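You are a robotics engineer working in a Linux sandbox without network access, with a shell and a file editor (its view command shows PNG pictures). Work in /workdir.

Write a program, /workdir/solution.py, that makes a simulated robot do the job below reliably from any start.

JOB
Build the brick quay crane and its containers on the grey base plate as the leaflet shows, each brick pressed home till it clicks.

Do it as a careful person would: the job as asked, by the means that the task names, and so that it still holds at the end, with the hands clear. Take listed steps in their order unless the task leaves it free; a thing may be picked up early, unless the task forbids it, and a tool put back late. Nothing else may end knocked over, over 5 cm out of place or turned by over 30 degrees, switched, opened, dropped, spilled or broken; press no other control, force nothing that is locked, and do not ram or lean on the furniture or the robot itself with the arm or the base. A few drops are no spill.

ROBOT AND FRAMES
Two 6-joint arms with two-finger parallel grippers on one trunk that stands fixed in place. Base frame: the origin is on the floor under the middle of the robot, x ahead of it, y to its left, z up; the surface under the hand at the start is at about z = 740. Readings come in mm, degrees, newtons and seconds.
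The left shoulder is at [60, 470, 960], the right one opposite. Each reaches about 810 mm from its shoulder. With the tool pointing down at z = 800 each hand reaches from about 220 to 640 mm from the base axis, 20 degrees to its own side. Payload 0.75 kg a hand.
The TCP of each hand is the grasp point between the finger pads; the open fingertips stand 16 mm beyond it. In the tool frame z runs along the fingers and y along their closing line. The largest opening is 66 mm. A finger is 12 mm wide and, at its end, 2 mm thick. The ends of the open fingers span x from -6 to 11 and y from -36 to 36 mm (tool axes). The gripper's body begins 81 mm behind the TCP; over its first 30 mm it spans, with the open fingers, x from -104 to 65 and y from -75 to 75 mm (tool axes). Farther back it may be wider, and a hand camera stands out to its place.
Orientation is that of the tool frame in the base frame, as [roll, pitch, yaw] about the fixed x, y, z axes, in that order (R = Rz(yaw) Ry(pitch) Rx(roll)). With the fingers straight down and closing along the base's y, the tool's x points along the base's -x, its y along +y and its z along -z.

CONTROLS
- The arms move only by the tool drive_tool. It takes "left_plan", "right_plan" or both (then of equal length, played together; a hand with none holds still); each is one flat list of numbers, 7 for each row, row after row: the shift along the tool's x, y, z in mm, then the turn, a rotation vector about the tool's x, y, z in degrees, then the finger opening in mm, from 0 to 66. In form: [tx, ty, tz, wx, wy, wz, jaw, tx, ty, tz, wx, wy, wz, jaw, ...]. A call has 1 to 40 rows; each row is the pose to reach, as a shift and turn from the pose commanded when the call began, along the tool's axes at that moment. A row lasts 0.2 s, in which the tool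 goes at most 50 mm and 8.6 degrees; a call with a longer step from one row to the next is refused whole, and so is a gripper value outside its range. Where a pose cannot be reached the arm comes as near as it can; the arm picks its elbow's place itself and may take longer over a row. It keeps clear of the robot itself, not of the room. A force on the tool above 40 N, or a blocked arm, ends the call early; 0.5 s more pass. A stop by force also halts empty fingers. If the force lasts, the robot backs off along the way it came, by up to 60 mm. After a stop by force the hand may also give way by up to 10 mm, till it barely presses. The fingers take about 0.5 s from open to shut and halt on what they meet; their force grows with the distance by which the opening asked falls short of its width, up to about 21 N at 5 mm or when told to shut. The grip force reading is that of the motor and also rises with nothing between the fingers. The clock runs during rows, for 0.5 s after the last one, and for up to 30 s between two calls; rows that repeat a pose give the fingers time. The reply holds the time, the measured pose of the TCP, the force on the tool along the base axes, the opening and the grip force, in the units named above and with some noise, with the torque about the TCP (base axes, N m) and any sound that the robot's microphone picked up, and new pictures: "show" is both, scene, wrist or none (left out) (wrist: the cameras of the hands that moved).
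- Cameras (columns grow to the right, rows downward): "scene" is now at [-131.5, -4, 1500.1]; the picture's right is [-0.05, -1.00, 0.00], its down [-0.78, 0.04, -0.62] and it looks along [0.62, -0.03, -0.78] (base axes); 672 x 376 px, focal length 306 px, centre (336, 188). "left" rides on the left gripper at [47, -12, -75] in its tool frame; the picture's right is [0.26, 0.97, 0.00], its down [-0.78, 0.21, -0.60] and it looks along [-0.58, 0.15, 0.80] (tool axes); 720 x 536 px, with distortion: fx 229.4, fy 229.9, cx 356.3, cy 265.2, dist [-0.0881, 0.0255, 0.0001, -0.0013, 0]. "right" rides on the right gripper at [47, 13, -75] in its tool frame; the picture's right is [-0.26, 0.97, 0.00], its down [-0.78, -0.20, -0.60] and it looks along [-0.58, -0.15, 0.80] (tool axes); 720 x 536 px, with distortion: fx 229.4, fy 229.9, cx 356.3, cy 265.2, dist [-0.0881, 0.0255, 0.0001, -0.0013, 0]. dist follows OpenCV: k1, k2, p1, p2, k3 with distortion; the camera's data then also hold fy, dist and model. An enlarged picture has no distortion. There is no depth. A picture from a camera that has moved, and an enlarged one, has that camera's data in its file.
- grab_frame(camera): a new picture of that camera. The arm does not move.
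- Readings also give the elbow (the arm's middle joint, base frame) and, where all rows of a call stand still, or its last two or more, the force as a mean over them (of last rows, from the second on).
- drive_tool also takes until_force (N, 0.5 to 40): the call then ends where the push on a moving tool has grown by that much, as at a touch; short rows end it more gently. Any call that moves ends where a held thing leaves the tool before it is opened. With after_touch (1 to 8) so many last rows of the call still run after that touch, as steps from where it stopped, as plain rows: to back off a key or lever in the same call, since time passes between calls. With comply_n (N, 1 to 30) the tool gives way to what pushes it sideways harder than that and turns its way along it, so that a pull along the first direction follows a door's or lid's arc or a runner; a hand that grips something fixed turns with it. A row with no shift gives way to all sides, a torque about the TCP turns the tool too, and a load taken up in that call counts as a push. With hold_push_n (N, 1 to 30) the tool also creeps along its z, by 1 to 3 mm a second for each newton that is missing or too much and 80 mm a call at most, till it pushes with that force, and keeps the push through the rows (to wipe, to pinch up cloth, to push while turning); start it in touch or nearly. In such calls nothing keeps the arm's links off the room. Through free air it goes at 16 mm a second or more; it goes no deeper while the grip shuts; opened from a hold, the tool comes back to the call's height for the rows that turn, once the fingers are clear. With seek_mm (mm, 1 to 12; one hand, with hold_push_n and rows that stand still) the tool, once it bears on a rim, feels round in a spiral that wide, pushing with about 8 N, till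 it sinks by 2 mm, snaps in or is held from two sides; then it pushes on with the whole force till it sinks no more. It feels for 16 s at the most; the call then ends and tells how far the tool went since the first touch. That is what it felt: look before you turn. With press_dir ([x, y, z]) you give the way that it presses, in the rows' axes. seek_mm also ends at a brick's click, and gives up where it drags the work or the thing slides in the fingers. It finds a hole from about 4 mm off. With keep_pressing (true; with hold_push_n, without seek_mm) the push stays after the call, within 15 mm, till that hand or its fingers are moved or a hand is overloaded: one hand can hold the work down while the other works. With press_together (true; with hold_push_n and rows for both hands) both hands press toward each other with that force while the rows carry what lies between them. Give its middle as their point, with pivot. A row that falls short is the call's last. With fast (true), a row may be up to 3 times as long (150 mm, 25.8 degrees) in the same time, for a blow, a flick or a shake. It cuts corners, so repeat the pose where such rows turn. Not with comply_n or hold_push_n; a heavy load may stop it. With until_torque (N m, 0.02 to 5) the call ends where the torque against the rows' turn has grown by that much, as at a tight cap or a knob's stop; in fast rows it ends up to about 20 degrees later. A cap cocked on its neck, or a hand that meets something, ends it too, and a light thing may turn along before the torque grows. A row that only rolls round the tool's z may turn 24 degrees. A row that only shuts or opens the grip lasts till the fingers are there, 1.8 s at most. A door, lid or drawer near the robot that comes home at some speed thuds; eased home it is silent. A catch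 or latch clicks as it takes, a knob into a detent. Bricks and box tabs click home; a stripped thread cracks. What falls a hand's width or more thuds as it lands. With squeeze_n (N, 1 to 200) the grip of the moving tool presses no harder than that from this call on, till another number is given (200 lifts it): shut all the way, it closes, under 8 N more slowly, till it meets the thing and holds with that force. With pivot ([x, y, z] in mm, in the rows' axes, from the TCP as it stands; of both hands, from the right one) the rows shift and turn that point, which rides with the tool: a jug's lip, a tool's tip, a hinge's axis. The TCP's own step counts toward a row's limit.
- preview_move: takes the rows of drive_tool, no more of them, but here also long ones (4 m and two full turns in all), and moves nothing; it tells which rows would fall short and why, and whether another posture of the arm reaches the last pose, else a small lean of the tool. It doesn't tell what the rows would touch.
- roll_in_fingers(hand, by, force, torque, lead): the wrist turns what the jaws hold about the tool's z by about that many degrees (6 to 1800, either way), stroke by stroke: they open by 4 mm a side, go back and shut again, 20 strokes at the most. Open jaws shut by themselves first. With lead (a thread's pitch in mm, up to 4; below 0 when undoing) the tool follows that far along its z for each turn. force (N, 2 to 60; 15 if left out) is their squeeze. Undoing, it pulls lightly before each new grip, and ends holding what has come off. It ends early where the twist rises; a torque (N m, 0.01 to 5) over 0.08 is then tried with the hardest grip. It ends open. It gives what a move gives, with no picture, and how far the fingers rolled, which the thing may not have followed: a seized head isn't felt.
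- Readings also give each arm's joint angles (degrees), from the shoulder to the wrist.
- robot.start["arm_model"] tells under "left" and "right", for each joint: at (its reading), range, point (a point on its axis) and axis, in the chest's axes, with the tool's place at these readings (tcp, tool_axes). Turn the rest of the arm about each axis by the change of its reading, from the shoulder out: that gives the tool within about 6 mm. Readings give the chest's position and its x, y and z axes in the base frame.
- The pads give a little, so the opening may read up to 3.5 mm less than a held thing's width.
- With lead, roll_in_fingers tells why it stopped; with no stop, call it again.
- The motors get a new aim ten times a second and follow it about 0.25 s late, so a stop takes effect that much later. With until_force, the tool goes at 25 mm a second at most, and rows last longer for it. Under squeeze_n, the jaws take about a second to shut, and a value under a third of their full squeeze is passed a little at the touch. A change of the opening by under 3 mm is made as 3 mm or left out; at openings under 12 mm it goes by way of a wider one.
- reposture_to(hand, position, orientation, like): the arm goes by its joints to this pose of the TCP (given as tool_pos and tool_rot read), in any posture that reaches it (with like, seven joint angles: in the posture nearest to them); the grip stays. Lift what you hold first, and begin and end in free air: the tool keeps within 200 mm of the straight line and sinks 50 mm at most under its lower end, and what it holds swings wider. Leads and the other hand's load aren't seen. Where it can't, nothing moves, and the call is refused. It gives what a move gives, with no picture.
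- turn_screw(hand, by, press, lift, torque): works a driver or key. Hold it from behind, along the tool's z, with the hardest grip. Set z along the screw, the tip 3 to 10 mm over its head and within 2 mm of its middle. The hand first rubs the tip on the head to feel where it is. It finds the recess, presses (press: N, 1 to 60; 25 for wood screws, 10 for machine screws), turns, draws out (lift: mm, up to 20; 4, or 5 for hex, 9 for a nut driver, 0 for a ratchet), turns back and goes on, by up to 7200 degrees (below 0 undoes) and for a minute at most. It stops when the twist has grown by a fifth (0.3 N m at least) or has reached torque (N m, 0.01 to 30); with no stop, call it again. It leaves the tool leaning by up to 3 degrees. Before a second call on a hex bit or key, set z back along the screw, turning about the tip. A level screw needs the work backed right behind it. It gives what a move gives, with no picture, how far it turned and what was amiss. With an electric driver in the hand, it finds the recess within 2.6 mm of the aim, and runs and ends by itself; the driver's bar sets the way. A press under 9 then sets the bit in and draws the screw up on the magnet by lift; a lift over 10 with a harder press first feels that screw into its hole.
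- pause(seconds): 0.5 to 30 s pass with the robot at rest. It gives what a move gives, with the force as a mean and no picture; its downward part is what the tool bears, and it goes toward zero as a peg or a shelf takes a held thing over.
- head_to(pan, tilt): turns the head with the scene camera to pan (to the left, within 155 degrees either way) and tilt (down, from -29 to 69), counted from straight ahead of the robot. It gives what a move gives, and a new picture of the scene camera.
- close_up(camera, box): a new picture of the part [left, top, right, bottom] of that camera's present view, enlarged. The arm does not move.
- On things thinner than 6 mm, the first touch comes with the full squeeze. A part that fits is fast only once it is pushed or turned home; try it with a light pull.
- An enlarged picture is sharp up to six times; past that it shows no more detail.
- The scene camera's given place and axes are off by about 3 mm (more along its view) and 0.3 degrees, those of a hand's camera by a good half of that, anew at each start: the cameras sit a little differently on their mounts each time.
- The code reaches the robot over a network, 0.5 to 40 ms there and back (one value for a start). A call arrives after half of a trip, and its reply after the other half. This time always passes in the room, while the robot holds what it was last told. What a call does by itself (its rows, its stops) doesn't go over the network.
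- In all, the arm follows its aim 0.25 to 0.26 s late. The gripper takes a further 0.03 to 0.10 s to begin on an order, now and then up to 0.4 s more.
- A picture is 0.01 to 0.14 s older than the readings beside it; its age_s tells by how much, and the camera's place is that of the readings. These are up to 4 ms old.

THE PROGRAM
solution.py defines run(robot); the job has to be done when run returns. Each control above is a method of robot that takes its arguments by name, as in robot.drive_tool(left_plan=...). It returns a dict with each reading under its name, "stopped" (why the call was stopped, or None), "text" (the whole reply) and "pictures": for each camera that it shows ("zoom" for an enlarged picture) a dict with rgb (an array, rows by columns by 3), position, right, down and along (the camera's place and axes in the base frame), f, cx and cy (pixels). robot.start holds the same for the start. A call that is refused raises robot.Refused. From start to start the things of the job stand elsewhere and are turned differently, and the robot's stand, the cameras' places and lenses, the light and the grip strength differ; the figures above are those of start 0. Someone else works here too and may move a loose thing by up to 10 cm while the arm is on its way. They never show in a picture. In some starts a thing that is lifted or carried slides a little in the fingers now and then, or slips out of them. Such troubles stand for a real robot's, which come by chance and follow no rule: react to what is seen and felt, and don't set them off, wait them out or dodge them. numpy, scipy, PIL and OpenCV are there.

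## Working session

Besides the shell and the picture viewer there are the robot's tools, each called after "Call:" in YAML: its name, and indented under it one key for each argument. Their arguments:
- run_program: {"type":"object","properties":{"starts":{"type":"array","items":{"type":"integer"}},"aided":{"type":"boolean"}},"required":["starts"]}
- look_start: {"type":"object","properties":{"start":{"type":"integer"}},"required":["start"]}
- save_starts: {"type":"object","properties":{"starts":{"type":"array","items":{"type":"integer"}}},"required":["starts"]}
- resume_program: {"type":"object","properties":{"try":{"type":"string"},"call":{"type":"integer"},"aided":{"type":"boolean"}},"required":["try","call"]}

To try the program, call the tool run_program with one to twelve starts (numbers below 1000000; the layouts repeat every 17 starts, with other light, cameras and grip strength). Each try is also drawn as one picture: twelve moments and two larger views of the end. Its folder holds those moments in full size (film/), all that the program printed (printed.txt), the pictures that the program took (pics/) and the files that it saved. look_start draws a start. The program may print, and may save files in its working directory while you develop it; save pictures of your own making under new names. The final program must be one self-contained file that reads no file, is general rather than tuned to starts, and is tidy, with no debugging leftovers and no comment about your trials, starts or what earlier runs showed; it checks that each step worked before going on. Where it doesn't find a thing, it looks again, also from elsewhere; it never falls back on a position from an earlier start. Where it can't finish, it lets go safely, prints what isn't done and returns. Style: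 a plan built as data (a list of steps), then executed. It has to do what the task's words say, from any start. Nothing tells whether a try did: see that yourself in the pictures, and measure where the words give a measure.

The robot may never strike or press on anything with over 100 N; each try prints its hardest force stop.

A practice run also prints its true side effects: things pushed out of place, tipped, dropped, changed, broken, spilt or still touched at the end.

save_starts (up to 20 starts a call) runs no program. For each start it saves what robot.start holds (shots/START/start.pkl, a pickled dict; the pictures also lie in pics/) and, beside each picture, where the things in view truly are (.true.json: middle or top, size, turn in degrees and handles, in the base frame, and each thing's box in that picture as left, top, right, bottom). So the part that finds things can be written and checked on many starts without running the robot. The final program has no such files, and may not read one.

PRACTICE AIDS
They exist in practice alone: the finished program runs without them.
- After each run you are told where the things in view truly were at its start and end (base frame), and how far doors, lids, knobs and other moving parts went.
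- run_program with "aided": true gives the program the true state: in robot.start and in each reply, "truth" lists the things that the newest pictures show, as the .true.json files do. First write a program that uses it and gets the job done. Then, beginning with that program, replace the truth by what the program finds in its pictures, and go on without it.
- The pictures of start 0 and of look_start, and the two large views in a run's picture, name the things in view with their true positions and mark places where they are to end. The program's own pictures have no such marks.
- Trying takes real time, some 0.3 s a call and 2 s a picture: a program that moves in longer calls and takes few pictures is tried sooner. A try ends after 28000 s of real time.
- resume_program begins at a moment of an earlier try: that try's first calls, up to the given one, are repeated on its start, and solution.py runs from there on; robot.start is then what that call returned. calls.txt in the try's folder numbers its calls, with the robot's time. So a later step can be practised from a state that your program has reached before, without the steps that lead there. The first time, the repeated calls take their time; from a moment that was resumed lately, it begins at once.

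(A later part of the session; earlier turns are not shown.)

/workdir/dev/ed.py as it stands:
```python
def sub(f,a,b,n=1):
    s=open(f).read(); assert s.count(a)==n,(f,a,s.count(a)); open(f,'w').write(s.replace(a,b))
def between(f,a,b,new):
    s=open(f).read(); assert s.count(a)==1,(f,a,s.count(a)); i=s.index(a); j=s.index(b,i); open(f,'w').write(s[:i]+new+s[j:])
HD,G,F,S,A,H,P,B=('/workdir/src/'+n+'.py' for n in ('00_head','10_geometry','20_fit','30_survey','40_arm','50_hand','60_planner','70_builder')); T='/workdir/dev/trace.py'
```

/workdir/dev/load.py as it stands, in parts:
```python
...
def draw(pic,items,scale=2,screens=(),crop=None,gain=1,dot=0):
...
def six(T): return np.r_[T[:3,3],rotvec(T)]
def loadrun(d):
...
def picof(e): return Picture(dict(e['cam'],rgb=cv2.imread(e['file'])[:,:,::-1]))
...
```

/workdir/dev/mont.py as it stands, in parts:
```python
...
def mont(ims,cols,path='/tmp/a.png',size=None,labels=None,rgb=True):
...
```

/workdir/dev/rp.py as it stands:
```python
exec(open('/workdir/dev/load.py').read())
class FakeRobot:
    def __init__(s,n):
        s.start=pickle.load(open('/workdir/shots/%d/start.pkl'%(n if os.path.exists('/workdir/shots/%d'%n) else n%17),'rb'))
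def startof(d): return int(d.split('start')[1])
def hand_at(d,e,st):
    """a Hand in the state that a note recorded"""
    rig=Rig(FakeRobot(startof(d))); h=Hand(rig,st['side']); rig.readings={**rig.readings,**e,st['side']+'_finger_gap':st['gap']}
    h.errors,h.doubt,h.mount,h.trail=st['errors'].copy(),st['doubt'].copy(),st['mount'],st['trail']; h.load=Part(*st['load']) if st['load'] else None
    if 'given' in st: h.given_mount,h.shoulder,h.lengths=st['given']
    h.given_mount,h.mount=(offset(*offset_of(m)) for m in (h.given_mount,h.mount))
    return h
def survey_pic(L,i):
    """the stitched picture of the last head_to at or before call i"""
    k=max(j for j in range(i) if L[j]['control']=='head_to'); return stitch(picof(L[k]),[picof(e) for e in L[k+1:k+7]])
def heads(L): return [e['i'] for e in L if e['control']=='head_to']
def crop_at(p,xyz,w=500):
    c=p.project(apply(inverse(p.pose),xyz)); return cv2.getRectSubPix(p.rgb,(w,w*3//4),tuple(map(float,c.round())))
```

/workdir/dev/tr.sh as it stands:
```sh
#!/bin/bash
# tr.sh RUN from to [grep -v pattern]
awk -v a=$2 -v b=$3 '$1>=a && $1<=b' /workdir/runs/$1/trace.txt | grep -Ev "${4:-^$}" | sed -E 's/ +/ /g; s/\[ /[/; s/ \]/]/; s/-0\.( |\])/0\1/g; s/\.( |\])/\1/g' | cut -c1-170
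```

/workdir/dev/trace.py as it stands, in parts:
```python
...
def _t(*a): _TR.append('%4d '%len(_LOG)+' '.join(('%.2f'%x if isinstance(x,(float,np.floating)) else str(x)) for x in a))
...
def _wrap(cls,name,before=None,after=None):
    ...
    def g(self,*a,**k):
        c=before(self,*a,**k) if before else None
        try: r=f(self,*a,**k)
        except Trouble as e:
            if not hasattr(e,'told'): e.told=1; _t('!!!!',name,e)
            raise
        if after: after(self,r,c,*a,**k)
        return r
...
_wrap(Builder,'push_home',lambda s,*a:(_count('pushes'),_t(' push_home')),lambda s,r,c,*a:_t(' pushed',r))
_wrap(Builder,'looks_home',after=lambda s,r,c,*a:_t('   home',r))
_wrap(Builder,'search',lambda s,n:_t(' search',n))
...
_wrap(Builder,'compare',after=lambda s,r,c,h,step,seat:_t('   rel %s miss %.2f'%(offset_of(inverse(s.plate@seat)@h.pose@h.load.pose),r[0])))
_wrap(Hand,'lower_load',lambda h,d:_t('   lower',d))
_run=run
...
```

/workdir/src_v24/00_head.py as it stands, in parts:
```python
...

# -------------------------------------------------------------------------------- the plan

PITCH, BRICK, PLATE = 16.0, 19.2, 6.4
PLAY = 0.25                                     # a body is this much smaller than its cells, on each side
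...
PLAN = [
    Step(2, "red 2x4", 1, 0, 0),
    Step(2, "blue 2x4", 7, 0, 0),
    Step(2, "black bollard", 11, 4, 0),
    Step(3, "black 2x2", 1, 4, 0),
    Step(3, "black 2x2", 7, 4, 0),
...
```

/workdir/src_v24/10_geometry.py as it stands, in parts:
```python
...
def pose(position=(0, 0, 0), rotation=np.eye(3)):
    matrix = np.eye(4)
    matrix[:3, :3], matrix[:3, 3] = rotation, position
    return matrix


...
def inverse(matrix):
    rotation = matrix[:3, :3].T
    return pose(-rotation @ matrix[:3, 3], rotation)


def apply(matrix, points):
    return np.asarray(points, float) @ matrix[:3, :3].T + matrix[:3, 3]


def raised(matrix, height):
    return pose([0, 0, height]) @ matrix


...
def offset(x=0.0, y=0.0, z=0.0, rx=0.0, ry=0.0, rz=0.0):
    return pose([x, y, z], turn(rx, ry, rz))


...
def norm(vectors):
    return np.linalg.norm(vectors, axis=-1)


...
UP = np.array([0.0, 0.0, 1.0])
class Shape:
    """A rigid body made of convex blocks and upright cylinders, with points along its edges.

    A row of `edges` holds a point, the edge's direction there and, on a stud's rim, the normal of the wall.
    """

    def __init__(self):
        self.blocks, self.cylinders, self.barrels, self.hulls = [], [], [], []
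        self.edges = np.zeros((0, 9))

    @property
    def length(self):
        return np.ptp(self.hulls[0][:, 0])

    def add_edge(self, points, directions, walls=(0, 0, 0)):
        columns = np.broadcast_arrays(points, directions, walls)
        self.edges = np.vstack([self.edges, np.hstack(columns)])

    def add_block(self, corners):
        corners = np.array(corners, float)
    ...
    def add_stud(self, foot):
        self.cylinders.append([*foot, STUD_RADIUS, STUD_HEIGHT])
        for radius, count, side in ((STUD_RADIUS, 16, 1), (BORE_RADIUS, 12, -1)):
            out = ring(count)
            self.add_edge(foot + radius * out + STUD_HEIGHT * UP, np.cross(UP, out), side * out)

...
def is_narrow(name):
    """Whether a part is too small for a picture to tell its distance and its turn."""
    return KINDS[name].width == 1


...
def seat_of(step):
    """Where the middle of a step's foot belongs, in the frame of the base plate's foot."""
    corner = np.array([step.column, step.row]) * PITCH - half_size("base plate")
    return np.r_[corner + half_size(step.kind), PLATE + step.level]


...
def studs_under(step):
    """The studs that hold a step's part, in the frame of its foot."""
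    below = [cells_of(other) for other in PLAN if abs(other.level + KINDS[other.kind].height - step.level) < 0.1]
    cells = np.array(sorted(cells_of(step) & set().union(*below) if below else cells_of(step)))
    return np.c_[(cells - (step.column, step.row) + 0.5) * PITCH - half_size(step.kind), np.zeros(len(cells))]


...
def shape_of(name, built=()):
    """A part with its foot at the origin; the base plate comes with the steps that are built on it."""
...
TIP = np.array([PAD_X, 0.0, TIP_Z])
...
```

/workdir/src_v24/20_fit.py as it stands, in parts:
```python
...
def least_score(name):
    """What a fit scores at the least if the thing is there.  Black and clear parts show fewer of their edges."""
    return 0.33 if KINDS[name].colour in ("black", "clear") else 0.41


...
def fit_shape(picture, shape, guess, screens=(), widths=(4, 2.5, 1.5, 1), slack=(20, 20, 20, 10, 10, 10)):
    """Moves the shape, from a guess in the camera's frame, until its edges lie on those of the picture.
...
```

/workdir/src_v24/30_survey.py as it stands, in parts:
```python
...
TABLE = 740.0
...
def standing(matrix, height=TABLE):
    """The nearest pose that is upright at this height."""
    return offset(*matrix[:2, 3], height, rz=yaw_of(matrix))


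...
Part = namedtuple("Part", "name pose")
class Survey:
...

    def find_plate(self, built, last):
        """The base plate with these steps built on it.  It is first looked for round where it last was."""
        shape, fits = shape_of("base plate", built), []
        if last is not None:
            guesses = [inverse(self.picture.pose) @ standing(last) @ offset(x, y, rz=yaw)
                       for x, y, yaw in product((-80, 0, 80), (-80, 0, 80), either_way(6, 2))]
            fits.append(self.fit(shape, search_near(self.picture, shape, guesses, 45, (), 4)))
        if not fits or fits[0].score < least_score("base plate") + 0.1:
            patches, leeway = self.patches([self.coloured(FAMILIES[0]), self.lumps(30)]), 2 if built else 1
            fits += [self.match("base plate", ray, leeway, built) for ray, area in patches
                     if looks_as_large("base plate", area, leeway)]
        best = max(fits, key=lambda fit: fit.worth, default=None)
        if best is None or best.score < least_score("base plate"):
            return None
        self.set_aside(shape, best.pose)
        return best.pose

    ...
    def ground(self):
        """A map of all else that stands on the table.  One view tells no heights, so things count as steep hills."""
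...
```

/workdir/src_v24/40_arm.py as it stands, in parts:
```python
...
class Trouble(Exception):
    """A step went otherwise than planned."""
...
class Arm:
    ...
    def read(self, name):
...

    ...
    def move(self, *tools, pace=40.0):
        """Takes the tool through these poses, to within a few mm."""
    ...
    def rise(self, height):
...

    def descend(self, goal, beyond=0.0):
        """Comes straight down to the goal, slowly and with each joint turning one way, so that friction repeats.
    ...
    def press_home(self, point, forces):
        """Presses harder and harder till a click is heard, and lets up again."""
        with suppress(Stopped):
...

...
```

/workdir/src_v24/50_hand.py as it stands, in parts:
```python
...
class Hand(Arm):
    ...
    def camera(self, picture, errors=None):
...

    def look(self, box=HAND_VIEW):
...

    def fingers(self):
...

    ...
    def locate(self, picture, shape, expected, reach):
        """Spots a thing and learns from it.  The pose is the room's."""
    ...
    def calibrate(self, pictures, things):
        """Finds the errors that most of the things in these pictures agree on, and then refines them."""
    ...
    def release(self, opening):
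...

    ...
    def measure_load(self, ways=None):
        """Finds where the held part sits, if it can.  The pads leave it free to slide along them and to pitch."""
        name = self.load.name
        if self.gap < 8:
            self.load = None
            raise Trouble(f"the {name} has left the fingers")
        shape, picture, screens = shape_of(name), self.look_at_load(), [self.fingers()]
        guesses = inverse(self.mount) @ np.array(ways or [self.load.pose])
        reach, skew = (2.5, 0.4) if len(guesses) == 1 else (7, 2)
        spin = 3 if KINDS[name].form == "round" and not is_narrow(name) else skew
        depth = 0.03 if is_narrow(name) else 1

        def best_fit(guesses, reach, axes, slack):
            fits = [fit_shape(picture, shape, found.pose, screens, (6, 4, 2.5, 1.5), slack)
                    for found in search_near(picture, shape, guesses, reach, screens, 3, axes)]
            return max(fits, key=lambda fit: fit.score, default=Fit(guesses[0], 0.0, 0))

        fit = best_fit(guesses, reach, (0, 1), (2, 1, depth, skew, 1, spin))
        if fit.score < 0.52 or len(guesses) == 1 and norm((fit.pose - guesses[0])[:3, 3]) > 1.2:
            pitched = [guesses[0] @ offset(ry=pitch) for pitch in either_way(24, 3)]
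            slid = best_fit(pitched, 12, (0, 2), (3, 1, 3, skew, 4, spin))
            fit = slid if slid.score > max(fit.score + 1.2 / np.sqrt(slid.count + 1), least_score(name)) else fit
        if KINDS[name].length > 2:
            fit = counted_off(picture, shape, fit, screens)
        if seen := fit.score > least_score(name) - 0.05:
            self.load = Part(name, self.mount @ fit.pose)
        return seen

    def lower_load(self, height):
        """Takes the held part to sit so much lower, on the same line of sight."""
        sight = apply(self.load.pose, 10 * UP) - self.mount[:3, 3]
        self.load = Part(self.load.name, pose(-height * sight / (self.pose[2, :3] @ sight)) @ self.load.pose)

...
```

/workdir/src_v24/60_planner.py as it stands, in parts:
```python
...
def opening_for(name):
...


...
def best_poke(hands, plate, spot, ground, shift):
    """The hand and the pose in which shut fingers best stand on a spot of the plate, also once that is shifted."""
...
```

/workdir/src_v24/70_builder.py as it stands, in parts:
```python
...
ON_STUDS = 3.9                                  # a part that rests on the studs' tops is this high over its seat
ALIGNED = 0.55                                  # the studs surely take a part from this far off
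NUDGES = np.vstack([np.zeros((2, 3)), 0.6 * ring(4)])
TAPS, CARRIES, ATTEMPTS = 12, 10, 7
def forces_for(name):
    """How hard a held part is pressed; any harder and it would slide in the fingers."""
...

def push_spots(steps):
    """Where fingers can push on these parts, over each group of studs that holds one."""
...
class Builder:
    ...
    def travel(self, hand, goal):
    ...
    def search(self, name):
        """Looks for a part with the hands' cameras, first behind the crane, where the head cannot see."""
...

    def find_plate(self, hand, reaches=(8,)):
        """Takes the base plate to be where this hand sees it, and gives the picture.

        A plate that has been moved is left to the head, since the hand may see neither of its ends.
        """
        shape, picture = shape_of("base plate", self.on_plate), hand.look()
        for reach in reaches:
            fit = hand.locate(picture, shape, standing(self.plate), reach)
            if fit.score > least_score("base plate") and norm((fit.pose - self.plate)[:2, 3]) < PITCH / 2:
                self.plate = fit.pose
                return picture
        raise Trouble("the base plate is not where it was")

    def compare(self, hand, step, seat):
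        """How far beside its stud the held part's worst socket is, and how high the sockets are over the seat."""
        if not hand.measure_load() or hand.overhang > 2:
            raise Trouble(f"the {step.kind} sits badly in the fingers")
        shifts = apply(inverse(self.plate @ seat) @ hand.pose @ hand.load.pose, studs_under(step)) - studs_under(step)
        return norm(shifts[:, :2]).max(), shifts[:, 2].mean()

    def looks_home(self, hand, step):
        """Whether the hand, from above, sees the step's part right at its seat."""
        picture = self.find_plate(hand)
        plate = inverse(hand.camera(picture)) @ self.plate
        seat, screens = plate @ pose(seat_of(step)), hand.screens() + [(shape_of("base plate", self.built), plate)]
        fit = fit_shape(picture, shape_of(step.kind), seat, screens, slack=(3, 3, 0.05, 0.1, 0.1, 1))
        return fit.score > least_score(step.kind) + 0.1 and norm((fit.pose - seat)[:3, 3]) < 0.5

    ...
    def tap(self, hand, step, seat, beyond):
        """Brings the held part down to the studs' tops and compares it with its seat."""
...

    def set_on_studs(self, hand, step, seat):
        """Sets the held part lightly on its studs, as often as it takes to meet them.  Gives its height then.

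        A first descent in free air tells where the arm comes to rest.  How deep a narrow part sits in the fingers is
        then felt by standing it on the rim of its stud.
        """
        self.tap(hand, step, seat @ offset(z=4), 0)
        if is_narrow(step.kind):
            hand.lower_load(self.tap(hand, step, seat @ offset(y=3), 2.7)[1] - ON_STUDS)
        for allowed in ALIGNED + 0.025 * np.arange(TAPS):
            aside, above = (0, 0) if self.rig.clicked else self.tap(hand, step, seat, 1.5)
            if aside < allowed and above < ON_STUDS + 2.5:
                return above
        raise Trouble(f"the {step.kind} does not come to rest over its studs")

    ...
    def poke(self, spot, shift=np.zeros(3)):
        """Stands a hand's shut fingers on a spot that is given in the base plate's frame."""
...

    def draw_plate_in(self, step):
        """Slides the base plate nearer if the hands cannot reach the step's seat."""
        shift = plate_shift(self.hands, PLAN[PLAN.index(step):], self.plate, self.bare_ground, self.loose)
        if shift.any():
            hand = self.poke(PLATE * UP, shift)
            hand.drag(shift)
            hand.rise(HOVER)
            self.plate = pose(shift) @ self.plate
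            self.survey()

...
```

View /tmp/a.png

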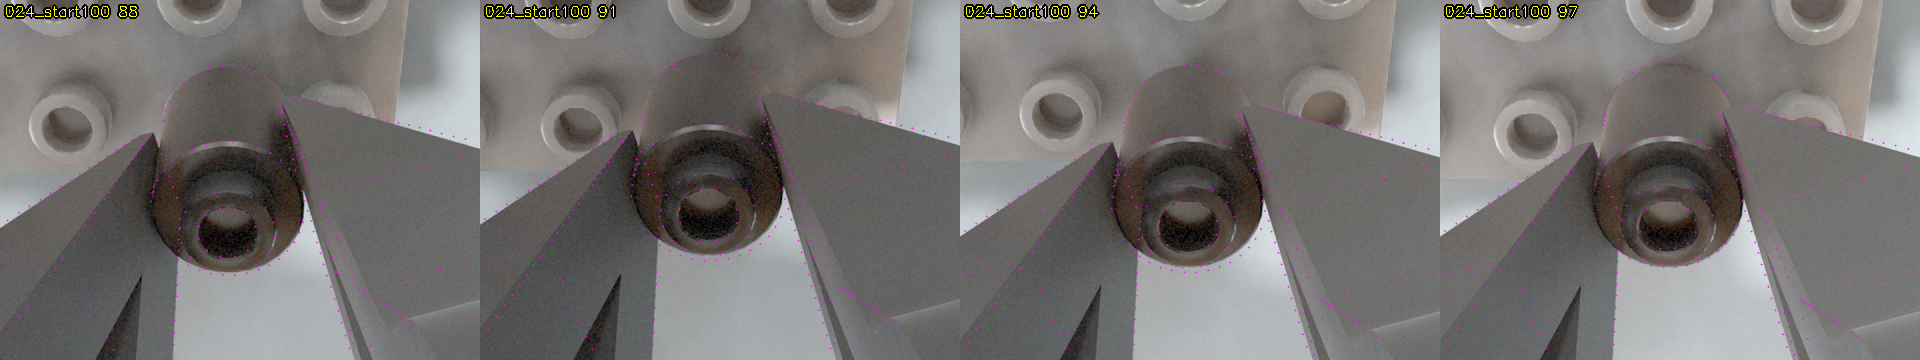

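```bash
cd /workdir
cat > /tmp/e3.py <<'EOF'
exec(open('/workdir/dev/ed.py').read())
between(H,'    def lower_load(','    @property\n    def overhang','')
sub(H,'''        if fit.score < 0.52 or len(guesses) == 1 and norm((fit.pose - guesses[0])[:3, 3]) > 1.2:
''','''        moved = len(guesses) == 1 and norm((fit.pose - guesses[0])[:3, 3]) > (1.2 if ways else 0.6)
        if moved or fit.score < 0.52:
''')
sub(H,'''            fit = slid if slid.score > max(fit.score + 1.2 / np.sqrt(slid.count + 1), least_score(name)) else fit
''','''            margin = (0.3 if moved and not ways else 1.2) / np.sqrt(slid.count + 1)
            fit = slid if slid.score > max(fit.score + margin, least_score(name)) else fit
''')
between(B,'    def find_plate(','    def compare(','''    def find_plate(self, hand, reaches=(8,)):
        """Takes the base plate to be where this hand sees it, and gives the picture and the fit's score.

        A plate that has been moved is left to the head, since the hand may see neither of its ends.
        """
        shape, picture = shape_of("base plate", self.on_plate), hand.look()
        for reach in reaches:
            fit = hand.locate(picture, shape, standing(self.plate), reach)
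            if fit.score > least_score("base plate") and norm((fit.pose - self.plate)[:2, 3]) < PITCH / 2:
                self.plate = fit.pose
                return picture, fit.score
        raise Trouble("the base plate is not where it was")

''')
between(B,'    def looks_home(','    # ------','''    def off_seat(self, hand, step):
        """How far from its seat the hand sees the step's part.  Seen aslant, one that stands too high seems aside."""
        picture, _ = self.find_plate(hand)
        plate = inverse(hand.camera(picture)) @ self.plate
        seat, screens = plate @ pose(seat_of(step)), hand.screens() + [(shape_of("base plate", self.built), plate)]
        fits = [fit_shape(picture, shape_of(step.kind), seat @ offset(z=z), screens, slack=(3, 3, 0.05, 0.1, 0.1, 1))
                for z in (0, ON_STUDS - 1)]
        fit = max(fits, key=lambda fit: fit.score)
        return norm((fit.pose - seat)[:3, 3]) if fit.score > least_score(step.kind) - 0.05 else np.inf

''')
between(B,'    def set_on_studs(','    def draw_plate_in(','''    def felt_seat(self, hand, step, seat):
        """The seat, shifted by what the camera errs in a narrow part's distance.  That is felt on the stud's rim."""
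        _, above = self.tap(hand, step, seat @ offset(y=3), 2.7)
        sight = apply(seat, 10 * UP) - (inverse(self.plate) @ hand.pose @ hand.mount)[:3, 3]
        return pose((above - ON_STUDS) * sight / sight[2]) @ seat

    def set_on_studs(self, hand, step, seat):
        """Sets the held part lightly on its studs, as often as it takes to meet them.  Gives its height then.

        A first descent in free air tells where the arm comes to rest.
        """
        self.tap(hand, step, seat @ offset(z=4), 0)
        aim, felt_with = seat, pose()
        for allowed in ALIGNED + 0.025 * np.arange(TAPS):
            if self.rig.clicked:
                return 0.0
            if is_narrow(step.kind) and norm((hand.load.pose - felt_with)[:3, 3]) > 0.5:
                aim, felt_with = self.felt_seat(hand, step, seat), hand.load.pose
            aside, above = self.tap(hand, step, aim, 1.5)
            if above < ON_STUDS + 2.5 and aside < allowed or self.plate[2, 3] > TABLE + 2:
                return above
        raise Trouble(f"the {step.kind} does not come to rest over its studs")

    def has_caught(self, hand, step, seat, height):
        """Whether a part that was pressed from this height is seen to have sunk, or holds in a light pull."""
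        _, score = self.find_plate(hand, (2, 8))
        aside, above = self.compare(hand, step, seat)
        if aside < 1 and above < min(height, ON_STUDS + 0.5) - 0.9 and not is_narrow(step.kind):
            return True
        tool, plate = hand.pose, self.plate
        hand.rise(PULL)
        with suppress(Trouble):
            if self.find_plate(hand)[1] > 0.8 * score and self.plate[2, 3] < TABLE + 2:
                return False
        self.plate = plate
        hand.move(tool, pace=2.5)
        return True

    def fit_on(self, hand, step, seat):
        """Presses the held part on, till it clicks or has at least caught on its studs, and lets go of it."""
        self.travel(hand, raised(self.plate @ seat, 35) @ inverse(hand.load.pose))
        self.find_plate(hand)
        self.compare(hand, step, seat)
        self.rig.clicks = min(self.rig.clicks, 0)
        for nudge in NUDGES:
            height = self.set_on_studs(hand, step, seat @ pose(nudge))
            self.pressed = True
            hand.press_home(apply(hand.load.pose, studs_under(step).mean(0)), forces_for(step.kind))
            if self.rig.clicked or self.has_caught(hand, step, seat, height):
                break
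            self.pressed = False
        else:
            raise Trouble(f"the {step.kind} does not go onto its studs")
        hand.release(opening_for(step.kind) - 4)
        hand.rise(45)

    def point_at(self, spot, shift=np.zeros(3)):
        """Brings shut fingers over a spot.  Gives the hand and its pose on the spot, in the base plate's frame."""
        hand, tool = best_poke(self.hands, self.plate, spot, self.ground(), shift)
        self.calibrate(hand)
        hand.jaw = 0.0
        self.travel(hand, raised(tool, 35))
        return hand, inverse(self.plate) @ tool

    def push_home(self, step):
        """Pushes on a part, harder and harder, till it clicks; and on all the others, as one may have come loose."""
        for effort, spot in [*product((2, 3), push_spots([step])), *product((3,), push_spots(self.on_plate)),
                             *product((4,), push_spots([step]))]:
            hand, tool = self.point_at(spot)
            if self.off_seat(hand, step) > ON_STUDS + 2 and norm((spot - seat_of(step))[:2]) < PITCH:
                return False
            hand.descend(self.plate @ tool, 1.0)
            hand.press_home(TIP, (14, 21, 27, 33)[:effort])
            hand.rise(40)
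            if self.rig.clicked:
                return True
        return self.off_seat(hand, step) < 0.5

    def settle(self, step):
        """A part that was pressed on is built once it is home; if it won't go home, it is a loose part again."""
        if self.rig.clicked or self.push_home(step):
            self.built += (step,)
        else:
            self.loose.append(Part(step.kind, raised(self.plate @ pose(seat_of(step)), ON_STUDS)))
        self.pressed, self.rig.clicks = False, 0

''')
sub(B,'''            hand = self.poke(PLATE * UP, shift)
''','''            hand, tool = self.point_at(PLATE * UP, shift)
            self.find_plate(hand)
            hand.descend(self.plate @ tool, 1.0)
''')
sub(B,'''NUDGES =''','''PULL = 12.0                                     # a part is tried by lifting it this far
NUDGES =''')
sub(T,"_wrap(Builder,'looks_home',after=lambda s,r,c,*a:_t('   home',r))","_wrap(Builder,'off_seat',after=lambda s,r,c,*a:_t('   off_seat',r))\n_wrap(Builder,'has_caught',after=lambda s,r,c,*a:_t('   caught',r))")
sub(T,"_wrap(Hand,'lower_load',lambda h,d:_t('   lower',d))","_wrap(Builder,'felt_seat',after=lambda s,r,c,h,st,seat:_t('   lower',(r-seat)[:3,3]))")
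EOF
python3 /tmp/e3.py && python3 dev/lint.py && cat > dev/t23.py <<'EOF'
# presses without a click: heights before/after and what came of it; off_seat on the pictures of push_home
exec(open('/workdir/dev/rp.py').read()); import re
for d in sorted(glob.glob('/workdir/runs/02[234]*')):
    d=d.split('/')[-1]; L=None; T=open('/workdir/runs/'+d+'/trace.txt').read().split('\n'); rel=None; pushing=False
    for i,l in enumerate(T):
        w=l.split()
        if len(w)<2: continue
        if 'STEP' in l: k=int(w[3]); pushing=False
        if w[1]=='rel':
            v=np.array(re.search(r'\[(.*)\]',l)[1].split(),float)
            if any('press 0' in x for x in T[i-4:i]) and not any('descend' in x for x in T[i-3:i]): print(d[-8:],PLAN[k].kind,'%.1f->%.1f'%(rel[2],v[2]),'aside',w[-1],'released' if 'fitted' in T[i+1] else 'AGAIN',end='\n' if 'fitted' not in T[i+1] else ' ')
            rel=v
        if w[1]=='push_home': pushing=True; n=0
        if w[1]=='pushed': pushing=False; print(w[2])
        if pushing and w[1]=='locate' and n<3:
            n+=1; L=L or loadrun(d); e=L[int(w[0])-1]; N=e['notes']; h=hand_at(d,e,N['locate']); h.errors=N['after']; p=picof(e); step=PLAN[k]
            plate=inverse(h.camera(p))@N['found']; seat=plate@pose(seat_of(step)); sc=h.screens()+[(shape_of('base plate',tuple(PLAN[:k])),plate)]
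            f=max([fit_shape(p,shape_of(step.kind),seat@offset(z=z),sc,slack=(3,3,.05,.1,.1,1)) for z in (0,2.9)],key=lambda f:f.score)
            print('[%s %.2f %d off %.1f]'%(step.kind[-4:],f.score,f.count,norm((f.pose-seat)[:3,3])),end=' ')
EOF
python3 dev/t23.py
```

```text
blank runs [] lines 1813
_start31 yellow beam 3.8->2.9 aside 0.26 released [beam 0.82 510 off 2.9] [beam 0.80 295 off 2.9] [beam 0.79 503 off 0.1] True
_start35 yellow beam 3.7->1.1 aside 0.41 released [beam 0.73 459 off 0.1] [beam 0.73 266 off 0.3] True
_start38 yellow beam 4.0->3.0 aside 0.27 released [beam 0.79 460 off 2.9] [beam 0.69 302 off 3.0] True
_start41 yellow beam 3.6->2.9 aside 0.24 released [beam 0.80 427 off 2.9] [beam 0.66 273 off 3.0] True
_start41 orange lamp 2.5->2.6 aside 1.70 AGAIN
_start41 orange lamp 2.8->2.5 aside 0.80 released [lamp 0.60 105 off 3.0] True
_start43 yellow beam 3.7->3.1 aside 0.06 released [beam 0.82 412 off 2.9] [beam 0.78 278 off 2.9] [beam 0.77 425 off 0.1] True
_start43 blue 2x2 4.1->0.2 aside 0.19 released [ 2x2 0.87 167 off 0.3] True
_start44 yellow beam 3.8->1.7 aside 0.37 released [beam 0.78 464 off 2.9] [beam 0.81 788 off 1.0] [beam 0.81 788 off 1.0] [beam 0.78 182 off 0.2] [beam 0.72 862 off 0.2] True
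_start45 yellow beam 4.0->3.0 aside 0.35 released [beam 0.81 428 off 2.9] [beam 0.79 272 off 3.0] [beam 0.78 445 off 0.2] True
_start49 yellow 2x2 3.3->0.3 aside 0.35 AGAIN
_start49 yellow beam 3.3->0.3 aside 0.32 released [beam 0.80 431 off 0.2] [beam 0.80 275 off 0.3] True
_start14 yellow beam 3.7->2.9 aside 0.15 released [beam 0.83 445 off 2.9] [beam 0.58 767 off 0.9] True
_start51 yellow beam 4.0->1.6 aside 0.42 released [beam 0.76 455 off 0.0] [beam 0.68 756 off 0.1] True
_start53 yellow beam 3.4->1.0 aside 0.29 released [beam 0.78 470 off 0.0] [beam 0.67 749 off 0.1] True
_start53 blue slope 5.9->4.6 aside 2.09 AGAIN
_start53 blue slope 5.7->4.8 aside 0.92 AGAIN
_start53 blue slope 5.7->4.8 aside 1.09 AGAIN
_start54 yellow beam 3.7->3.0 aside 0.22 released [beam 0.80 455 off 2.9] [beam 0.64 776 off 0.4] True
_start55 yellow beam 3.4->2.8 aside 0.23 released [beam 0.72 458 off 2.9] [beam 0.61 759 off 0.3] True
_start56 yellow beam 3.8->1.5 aside 0.32 released [beam 0.72 418 off 0.2] [beam 0.66 823 off 0.2] True
_start57 yellow beam 3.7->2.9 aside 0.39 released [beam 0.79 428 off 2.9] [beam 0.52 754 off 0.3] True
_start59 yellow beam 4.2->2.9 aside 0.23 released [beam 0.76 460 off 2.9] [beam 0.59 772 off 0.6] True
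_start61 yellow beam 4.2->2.8 aside 0.36 released [beam 0.83 388 off 2.9] [beam 0.62 857 off 0.6] [beam 0.72 857 off 0.1] True
_start63 yellow beam 3.7->3.1 aside 0.44 released [beam 0.82 403 off 2.9] [beam 0.57 811 off 0.4] True
_start64 yellow beam 3.6->2.9 aside 0.23 released [beam 0.79 452 off 2.9] [beam 0.54 729 off 0.6] True
_start67 yellow beam 3.9->2.5 aside 0.39 released [beam 0.71 458 off 0.2] [beam 0.61 758 off 0.4] True
start100 yellow beam 4.0->3.0 aside 0.23 released [beam 0.81 452 off 2.9] [beam 0.56 788 off 0.4] True
start101 yellow beam 4.1->3.3 aside 0.35 AGAIN
start101 yellow beam 5.8->4.5 aside 3.31 AGAIN
start101 yellow beam 3.7->3.2 aside 0.35 released [beam 0.83 490 off 2.9] [beam 0.62 867 off 2.9] [beam 0.76 845 off 0.1] True
start101 white roof 3.4->0.3 aside 0.18 released [roof 0.84 154 off 0.1] True
start101 blue slope 4.8->4.6 aside 0.75 AGAIN
start101 orange lamp 4.0->3.9 aside 0.80 AGAIN
start103 black bollard 2.7->2.6 aside 0.15 released [lard 0.17 105 off 3.2] [lard 0.17 114 off 3.0] [lard 0.00 0 off 0.0] False
start105 yellow beam 3.5->2.7 aside 0.23 released [beam 0.76 462 off 2.9] [beam 0.63 786 off 0.4] True
start106 yellow beam 3.7->2.5 aside 0.27 released [beam 0.78 795 off 2.9] [beam 0.48 808 off 3.0] [beam 0.41 892 off 3.0] True
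start106 orange lamp 3.0->2.9 aside 0.39 released [lamp 0.20 103 off 3.1] [lamp 0.29 114 off 3.1] [lamp 0.00 0 off 0.0] False
start107 yellow beam 3.7->2.8 aside 0.35 released [beam 0.83 421 off 2.9] [beam 0.55 833 off 0.5] True
start108 yellow beam 3.4->2.7 aside 0.32 released [beam 0.79 439 off 2.9] [beam 0.59 776 off 0.4] True
start109 yellow beam 3.6->2.7 aside 0.41 released [beam 0.82 442 off 2.9] [beam 0.57 806 off 0.4] True
[ 2x2 0.91 183 off 0.1] True
start110 yellow beam 3.6->2.6 aside 0.21 released [beam 0.77 451 off 2.9] [beam 0.63 762 off 0.5] True
[ 2x2 0.56 187 off 0.2] True
start111 blue 2x4 3.2->0.1 aside 0.42 released [ 2x4 0.67 256 off 0.2] True
start111 black 2x2 2.9->-0.2 aside 0.29 AGAIN
start111 yellow beam 3.7->2.8 aside 0.29 released [beam 0.74 418 off 2.9] [beam 0.61 780 off 0.2] True
start111 clear 2x2 3.3->0.0 aside 0.16 released [ 2x2 0.45 185 off 0.3] True
```

```bash
cd /workdir && dev/tr.sh 023_start53 528 600 'locate|descend' | cut -c1-80 | awk '!/load/ || !/\[(-?0(\.[01])? ?){6}\]/' | head -48; python3 dev/see.py g2 s480 c4 023_start53 535 541 570 581
```

```text
 530 load 0.58 148 [0.1 0.1 0.2 0 -0.1 0] gap 30.70 over -3.7
 530 rel [0.3 0.1 5.9 0.2 -0.2 0.1] miss 0.35
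 531 press 12 moved [0 -0.3 -1] F [-4.9 3.5 13.1]
 532 press 20 moved [0.1 -0.1 -0.4] F [ 7.9 -7.3 25.1]
 533 press 0 moved [0.5 -0.5 0.5] F [ 8.3 -8.6 3.3]
 535 load 0.60 147 [0.7 0 -0.3 -0.1 0.2 -0.2] gap 30.70 over -4.0
 535 rel [1.8 1 4.6 0.2 -0.5 0] miss 2.09
 538 load 0.60 145 [-0.1 0 0 -0.1 0.3 0] gap 30.70 over -4.0
 538 rel [-0.9 0.2 4.8 -0.2 0.6 0] miss 0.91
 541 load 0.55 149 [-0.9 -0.1 0.5 -0.1 2.5 0.3] gap 30.70 over -3.6
 541 rel [-0.5 -0.9 5.3 0.2 2.5 0.1] miss 1.02
 544 load 0.57 150 [0 0 0.2 0 0 0] gap 30.70 over -3.4
 544 rel [-0.9 0.3 4.6 0 0.2 0.2] miss 0.94
 547 rel [0.7 -0.7 5.8 0 -0.2 0.2] miss 1.07
 550 rel [-0.5 -0.7 5.5 0.5 -0.1 0.1] miss 0.91
 553 load 0.57 149 [0 0 0 0 0.2 -0.2] gap 30.70 over -3.4
 553 rel [0.8 1.2 5.9 0.4 -0.1 0] miss 1.43
 556 rel [-0.9 0.3 4.6 0.2 0 -0.2] miss 0.96
 559 rel [-0.9 0.2 4.5 0.4 -0.1 0] miss 0.94
 562 rel [1.3 0 5.7 0.1 0.1 0.2] miss 1.36
 565 rel [0.1 0.1 5.7 0.2 -0.1 0] miss 0.19
 566 press 12 moved [0 -0.3 -0.3] F [-2 1.4 16]
 567 press 20 moved [0 -0.4 -0.9] F [ 14.4 -14.4 23.8]
 568 press 0 moved [-0.4 1.3 -0.1] F [8.9 -8.7 2.6]
 570 load 0.62 149 [-0.3 0.1 0.5 -0.2 2.9 0.1] gap 30.70 over -3.2
 570 rel [-0.8 0.2 4.8 -0.2 2.3 0.6] miss 0.92
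 573 load 0.61 151 [0 -0.1 -0.1 -0.2 0.2 0] gap 30.70 over -3.2
 573 rel [0.1 -0.9 3.5 -0.3 0.3 0.2] miss 0.92
 576 rel [0.4 -0.2 5.7 0.2 -0.2 0.2] miss 0.51
 577 press 12 moved [0 -0.6 -0.4] F [ 2 -2.9 16.2]
 578 press 20 moved [0.1 -0.1 -0.4] F [ 5.6 -5.7 22.6]
 579 press 0 moved [-0.4 0.3 0.1] F [14 -14.5 1.4]
 581 load 0.62 151 [-0.2 0 0.3 0 2.2 0.2] gap 30.70 over -3.0
 581 rel [0.8 -0.3 4.8 -0.2 1.5 1.3] miss 1.09
 584 rel [0.4 0.3 4.4 0.1 -0.1 0.1] miss 0.53
 587 rel [-0.6 -0.4 4 0.2 -0.1 0.1] miss 0.77
 590 rel [-0.7 -0.4 4.3 0.2 0.1 -0.1] miss 0.83
 593 rel [-0.7 -0.4 4.2 0.3 0 0.2] miss 0.83
 596 load 0.61 152 [-0.1 0 0.1 0 0.4 0] gap 30.70 over -2.9
 596 rel [1.6 0.4 5.5 0.3 0.1 0.2] miss 1.73
 599 load 0.64 152 [0.1 0 -0.1 0 -0.4 0] gap 30.70 over -3.0
 599 rel [-0.7 -0.5 4.2 0.1 -0.2 0.1] miss 0.90
```

View /tmp/a.png

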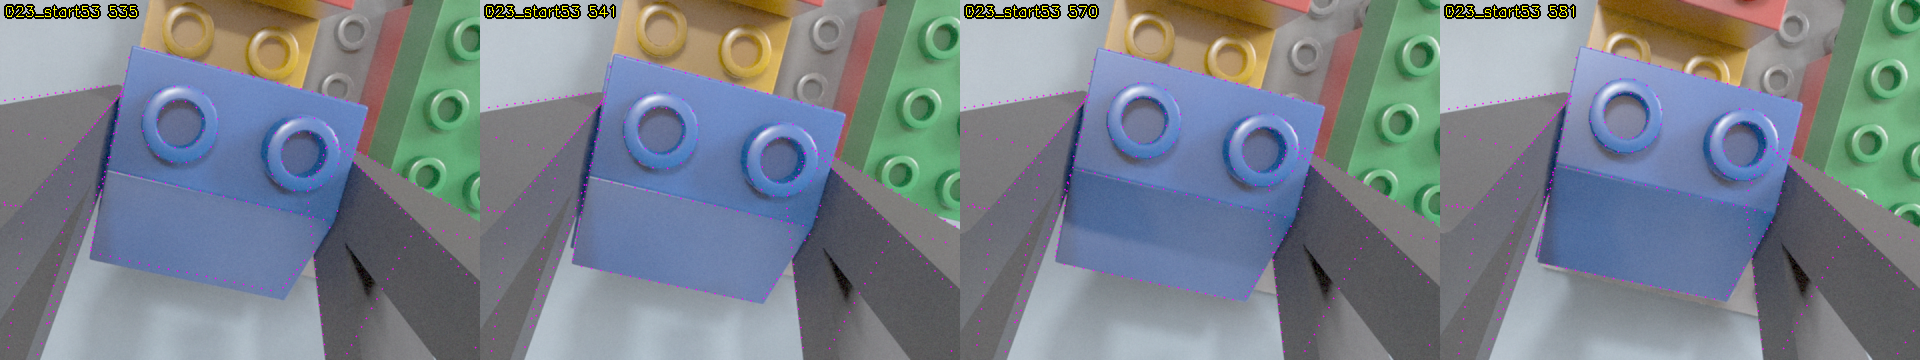

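```bash
cd /workdir && dev/tr.sh 023_start53 505 528 'descend' | cut -c1-90 | awk '!/load/ || !/\[(-?0(\.[01])? ?){6}\]/' | head -16; cat > dev/t24.py <<'EOF'
# free multi-start fits of the held part against what the run believed
exec(open('/workdir/dev/rp.py').read())
def free(d,L,i):
    e=L[i-1]; N=e['notes']; h=hand_at(d,e,N['load']); p=picof(e); sh=shape_of(h.load.name); g=inverse(h.mount)@N['found']; sc=[h.fingers()]
    fits=[fit_shape(p,sh,g@offset(z=19)@offset(z=z,ry=a)@offset(z=-19),sc,(8,6,4,2.5,1.5),(3,3,3,.5,5,.5)) for a in (-8,-4,0,4,8) for z in (-1.5,0,1.5)]
    f=max(fits,key=lambda f:f.score); f0=fit_shape(p,sh,g,sc,(1.5,),(.01,)*6)
    return '%d was %.2f best %.2f %s'%(i,f0.score,f.score,six(inverse(g)@f.pose).round(1))
if __name__=='__main__':
  for a in sys.argv[1:]:
    if 'start' in a: d=a; L=loadrun(d)
    else: print(free(d,L,int(a)))
EOF
python3 dev/t24.py 023_start53 530 535 541 570 581 599; python3 - <<'EOF'
import glob,re
for d in sorted(glob.glob('/workdir/runs/02[34]*')):
    on=False; out=''
    for l in open(d+'/trace.txt'):
        w=l.split()
        if 'STEP' in l: on='slope' in l
        if not on or len(w)<2: continue
        if w[1]=='pick': pk=re.search(r'lean \S+',l)[0]
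        if w[1]=='fit_on': out+=w[2][0]+' '+pk; k=0
        if w[1]=='rel':
            v=re.search(r'\[(.*)\]',l)[1].split(); k+=1
            if k>2: out+=' (%s)'%','.join('%.1f'%float(x) for x in v[:3])
        if w[1]=='press' and w[2]!='0': out+=' P'+w[2]
        if 'click' in l: out+=' *'
    print(d[-3:],out[:150])
EOF
```

```text
 506 locate 0.61 198 [0.2 -0.4 0 0.1 -0.1 0]
 508 locate 0.58 198 [0.2 0.1 0 0.1 -0.2 -0.2]
 509 grip 30.70
 511 load 0.60 171 [-0.3 -0.1 1.1 0.1 1.8 0] gap 30.70 over -4.0
 511 fit_on left
 514 locate 0.79 2566 [1 -0.6 -0.2 0.1 -0.1 0]
 515 load 0.59 147 [-0.3 0 0.3 0.1 1 0.1] gap 30.70 over -3.7
 515 rel [-1.8 2.9 42.5 0.6 0.9 0.1] miss 3.42
 517 locate 0.76 1738 [-0.1 0.2 0 0.1 -0.1 0.1]
 518 rel [0.1 0.2 2.6 -0.1 0.2 -0.4] miss 0.25
 520 locate 0.76 1727 [-0.5 -0.3 0.1 0.1 -0.1 0.2]
 521 rel [-1.1 0.2 5.1 0.2 0.3 -0.3] miss 1.12
 523 locate 0.76 1711 [0.8 0.1 0 0.1 0 -0.2]
 524 rel [-1 0.3 4.7 0.1 0.1 0.4] miss 1.12
 526 locate 0.76 1730 [0.1 0.3 -0.1 0.1 0 -0.2]
 527 load 0.57 146 [-0.1 -0.1 -0.2 0 0.2 0.1] gap 30.70 over -3.9
530 was 0.58 best 0.65 [ 0.9 -0.1 -0.7 -0.2 -2.6 -0.3]
535 was 0.60 best 0.63 [-1.  -0.1  0.5 -0.3  3.1 -0.1]
541 was 0.55 best 0.59 [ 1.1 -0.  -0.7  0.  -3.  -0.2]
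570 was 0.62 best 0.63 [ 0.  -0.   0.  -0.1 -0.  -0. ]
581 was 0.62 best 0.63 [-0.  -0.  -0.   0.   0.1  0. ]
599 was 0.65 best 0.65 [ 0.  0. -0.  0. -0.  0.]
t14 r lean 0 (-0.1,0.1,3.5) * P12
t51 r lean 0 (0.4,0.6,4.5) (-0.3,-0.3,3.3) * P12
t53 l lean 18 (-1.1,0.2,5.1) (-1.0,0.3,4.7) (0.5,-1.3,5.7) (0.3,0.1,5.9) P12 P20 (1.8,1.0,4.6) (-0.9,0.2,4.8) (-0.5,-0.9,5.3) (-0.9,0.3,4.6) (0.7,-0.7,5.8
t54 r lean 0 (-0.4,0.0,3.8) * P12
t55 r lean 0 (-0.0,0.0,4.0) * P12
t56 r lean -6 (-0.2,-0.2,3.5) * P12
t57 r lean 0 (-0.1,-0.1,3.5) * P12
t59 r lean 6 (0.4,0.8,5.1) (0.7,0.6,5.2) (0.8,0.4,5.1) (-0.5,0.0,4.3) * P12
t61 l lean 12 (-0.1,-0.0,3.9) * P12
t63 r lean -12 (-0.3,-0.0,3.2) * P12
t64 l lean 18 (-0.1,-0.2,4.1) * P12
t67 r lean 0 (-0.1,-0.3,3.9) * P12
100 r lean 6 (-0.8,1.3,4.4) (-0.2,-0.2,3.6) * P12
101 r lean 0 (0.0,0.5,4.8) P12 P20 (-0.1,0.7,4.6) (0.7,-0.8,3.0) (-0.0,-0.2,3.8) P12 * P20
102 
103 
104 l lean 18 (-0.3,0.1,3.9) * P12
105 r lean 0 (-0.1,-0.2,3.6) * P12
106 l lean -30 (2.3,0.2,4.8) (-0.6,0.1,3.8) (-0.6,0.0,3.8) (-0.6,-0.0,3.8) (-0.5,-0.0,4.0) * P12
107 r lean -6 (-0.3,0.0,3.3) * P12
108 r lean 0 (0.1,1.2,4.6) (-0.2,-0.0,3.7) * P12
109 r lean 0 (-1.0,0.9,4.4) (-0.0,-0.2,3.6) * P12
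110 r lean 0 (-0.0,0.1,2.8) * P12
111 r lean -6 (0.1,0.8,4.5) (-1.2,1.4,4.5) (-0.2,-0.2,3.8) * P12
```

```bash
cd /workdir && cat > dev/t25.py <<'EOF'
import os; os.environ['OMP_NUM_THREADS']=os.environ['OPENBLAS_NUM_THREADS']='1'
exec(open('/workdir/dev/rp.py').read())
def slope(lip,ridge):
    s=Shape(); x=y=16-PLAY
    s.add_block([(a,c,u) for a,u in [(-x,0),(x,0),(x,BRICK),(ridge,BRICK),(-x,lip)] for c in (-y,y)])
    for r in (-8,8): s.add_stud(np.array([8,r,BRICK]))
    return s
data=[]
for d in sorted(glob.glob('/workdir/runs/02[34]*'))[::2]:
    d=d.split('/')[-1]; L=loadrun(d); n=0
    for e in L:
        N=e['notes']
        if 'locate' in N and N['locate']['shape'][0]=='blue slope' and N['locate']['reach']==3:
            h=hand_at(d,e,N['locate']); p=picof(e); data.append((p,inverse(h.camera(p,N['after']))@N['found'],h.screens(),0))
        if 'load' in N and N['load']['load'][0]=='blue slope' and n<1:
            n+=1; h=hand_at(d,e,N['load']); data.append((picof(e),inverse(h.mount)@N['load']['load'][1],[h.fingers()],1))
print(len(data))
for lip in (1.6,2.4,3.4,4.2,5.0,5.8,6.4):
    print(lip,end=': ')
    for ridge in (-.6,-.25,0,.25,.6):
        s=slope(lip,ridge); r=np.array([(fit_shape(p,s,g,sc,(6,4,2.5,1.5) if k else (4,2.5,1.5,1),(3,3,.5,.3,.3,2)).score,k) for p,g,sc,k in data])
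        print('%.3f/%.3f'%tuple(r[r[:,1]==k,0].mean() for k in (0,1)),end='  ')
    print()
ims=[draw(p,[(slope(3.4,0),fit_shape(p,slope(3.4,0),g,sc,(6,4,2.5,1.5),(3,3,.5,.3,.3,2)).pose,sc)],1,gain=1.6,dot=1) for p,g,sc,k in data if k][:8]
mont(ims,4,size=(480,400))
EOF
python3 dev/t25.py
```

```text
27
1.6: 0.575/0.518  0.608/0.538  0.617/0.569  0.598/0.564  0.588/0.532  
2.4: 0.581/0.523  0.612/0.541  0.623/0.573  0.601/0.574  0.586/0.530  
3.4: 0.595/0.541  0.628/0.562  0.634/0.599  0.606/0.578  0.603/0.543  
4.2: 0.606/0.571  0.640/0.589  0.644/0.629  0.620/0.619  0.618/0.551  
5.0: 0.616/0.574  0.653/0.592  0.656/0.639  0.636/0.627  0.626/0.571  
5.8: 0.640/0.589  0.678/0.605  0.685/0.657  0.681/0.641  0.666/0.566  
6.4: 0.682/0.611  0.725/0.627  0.727/0.677  0.722/0.677  0.707/0.622  
```

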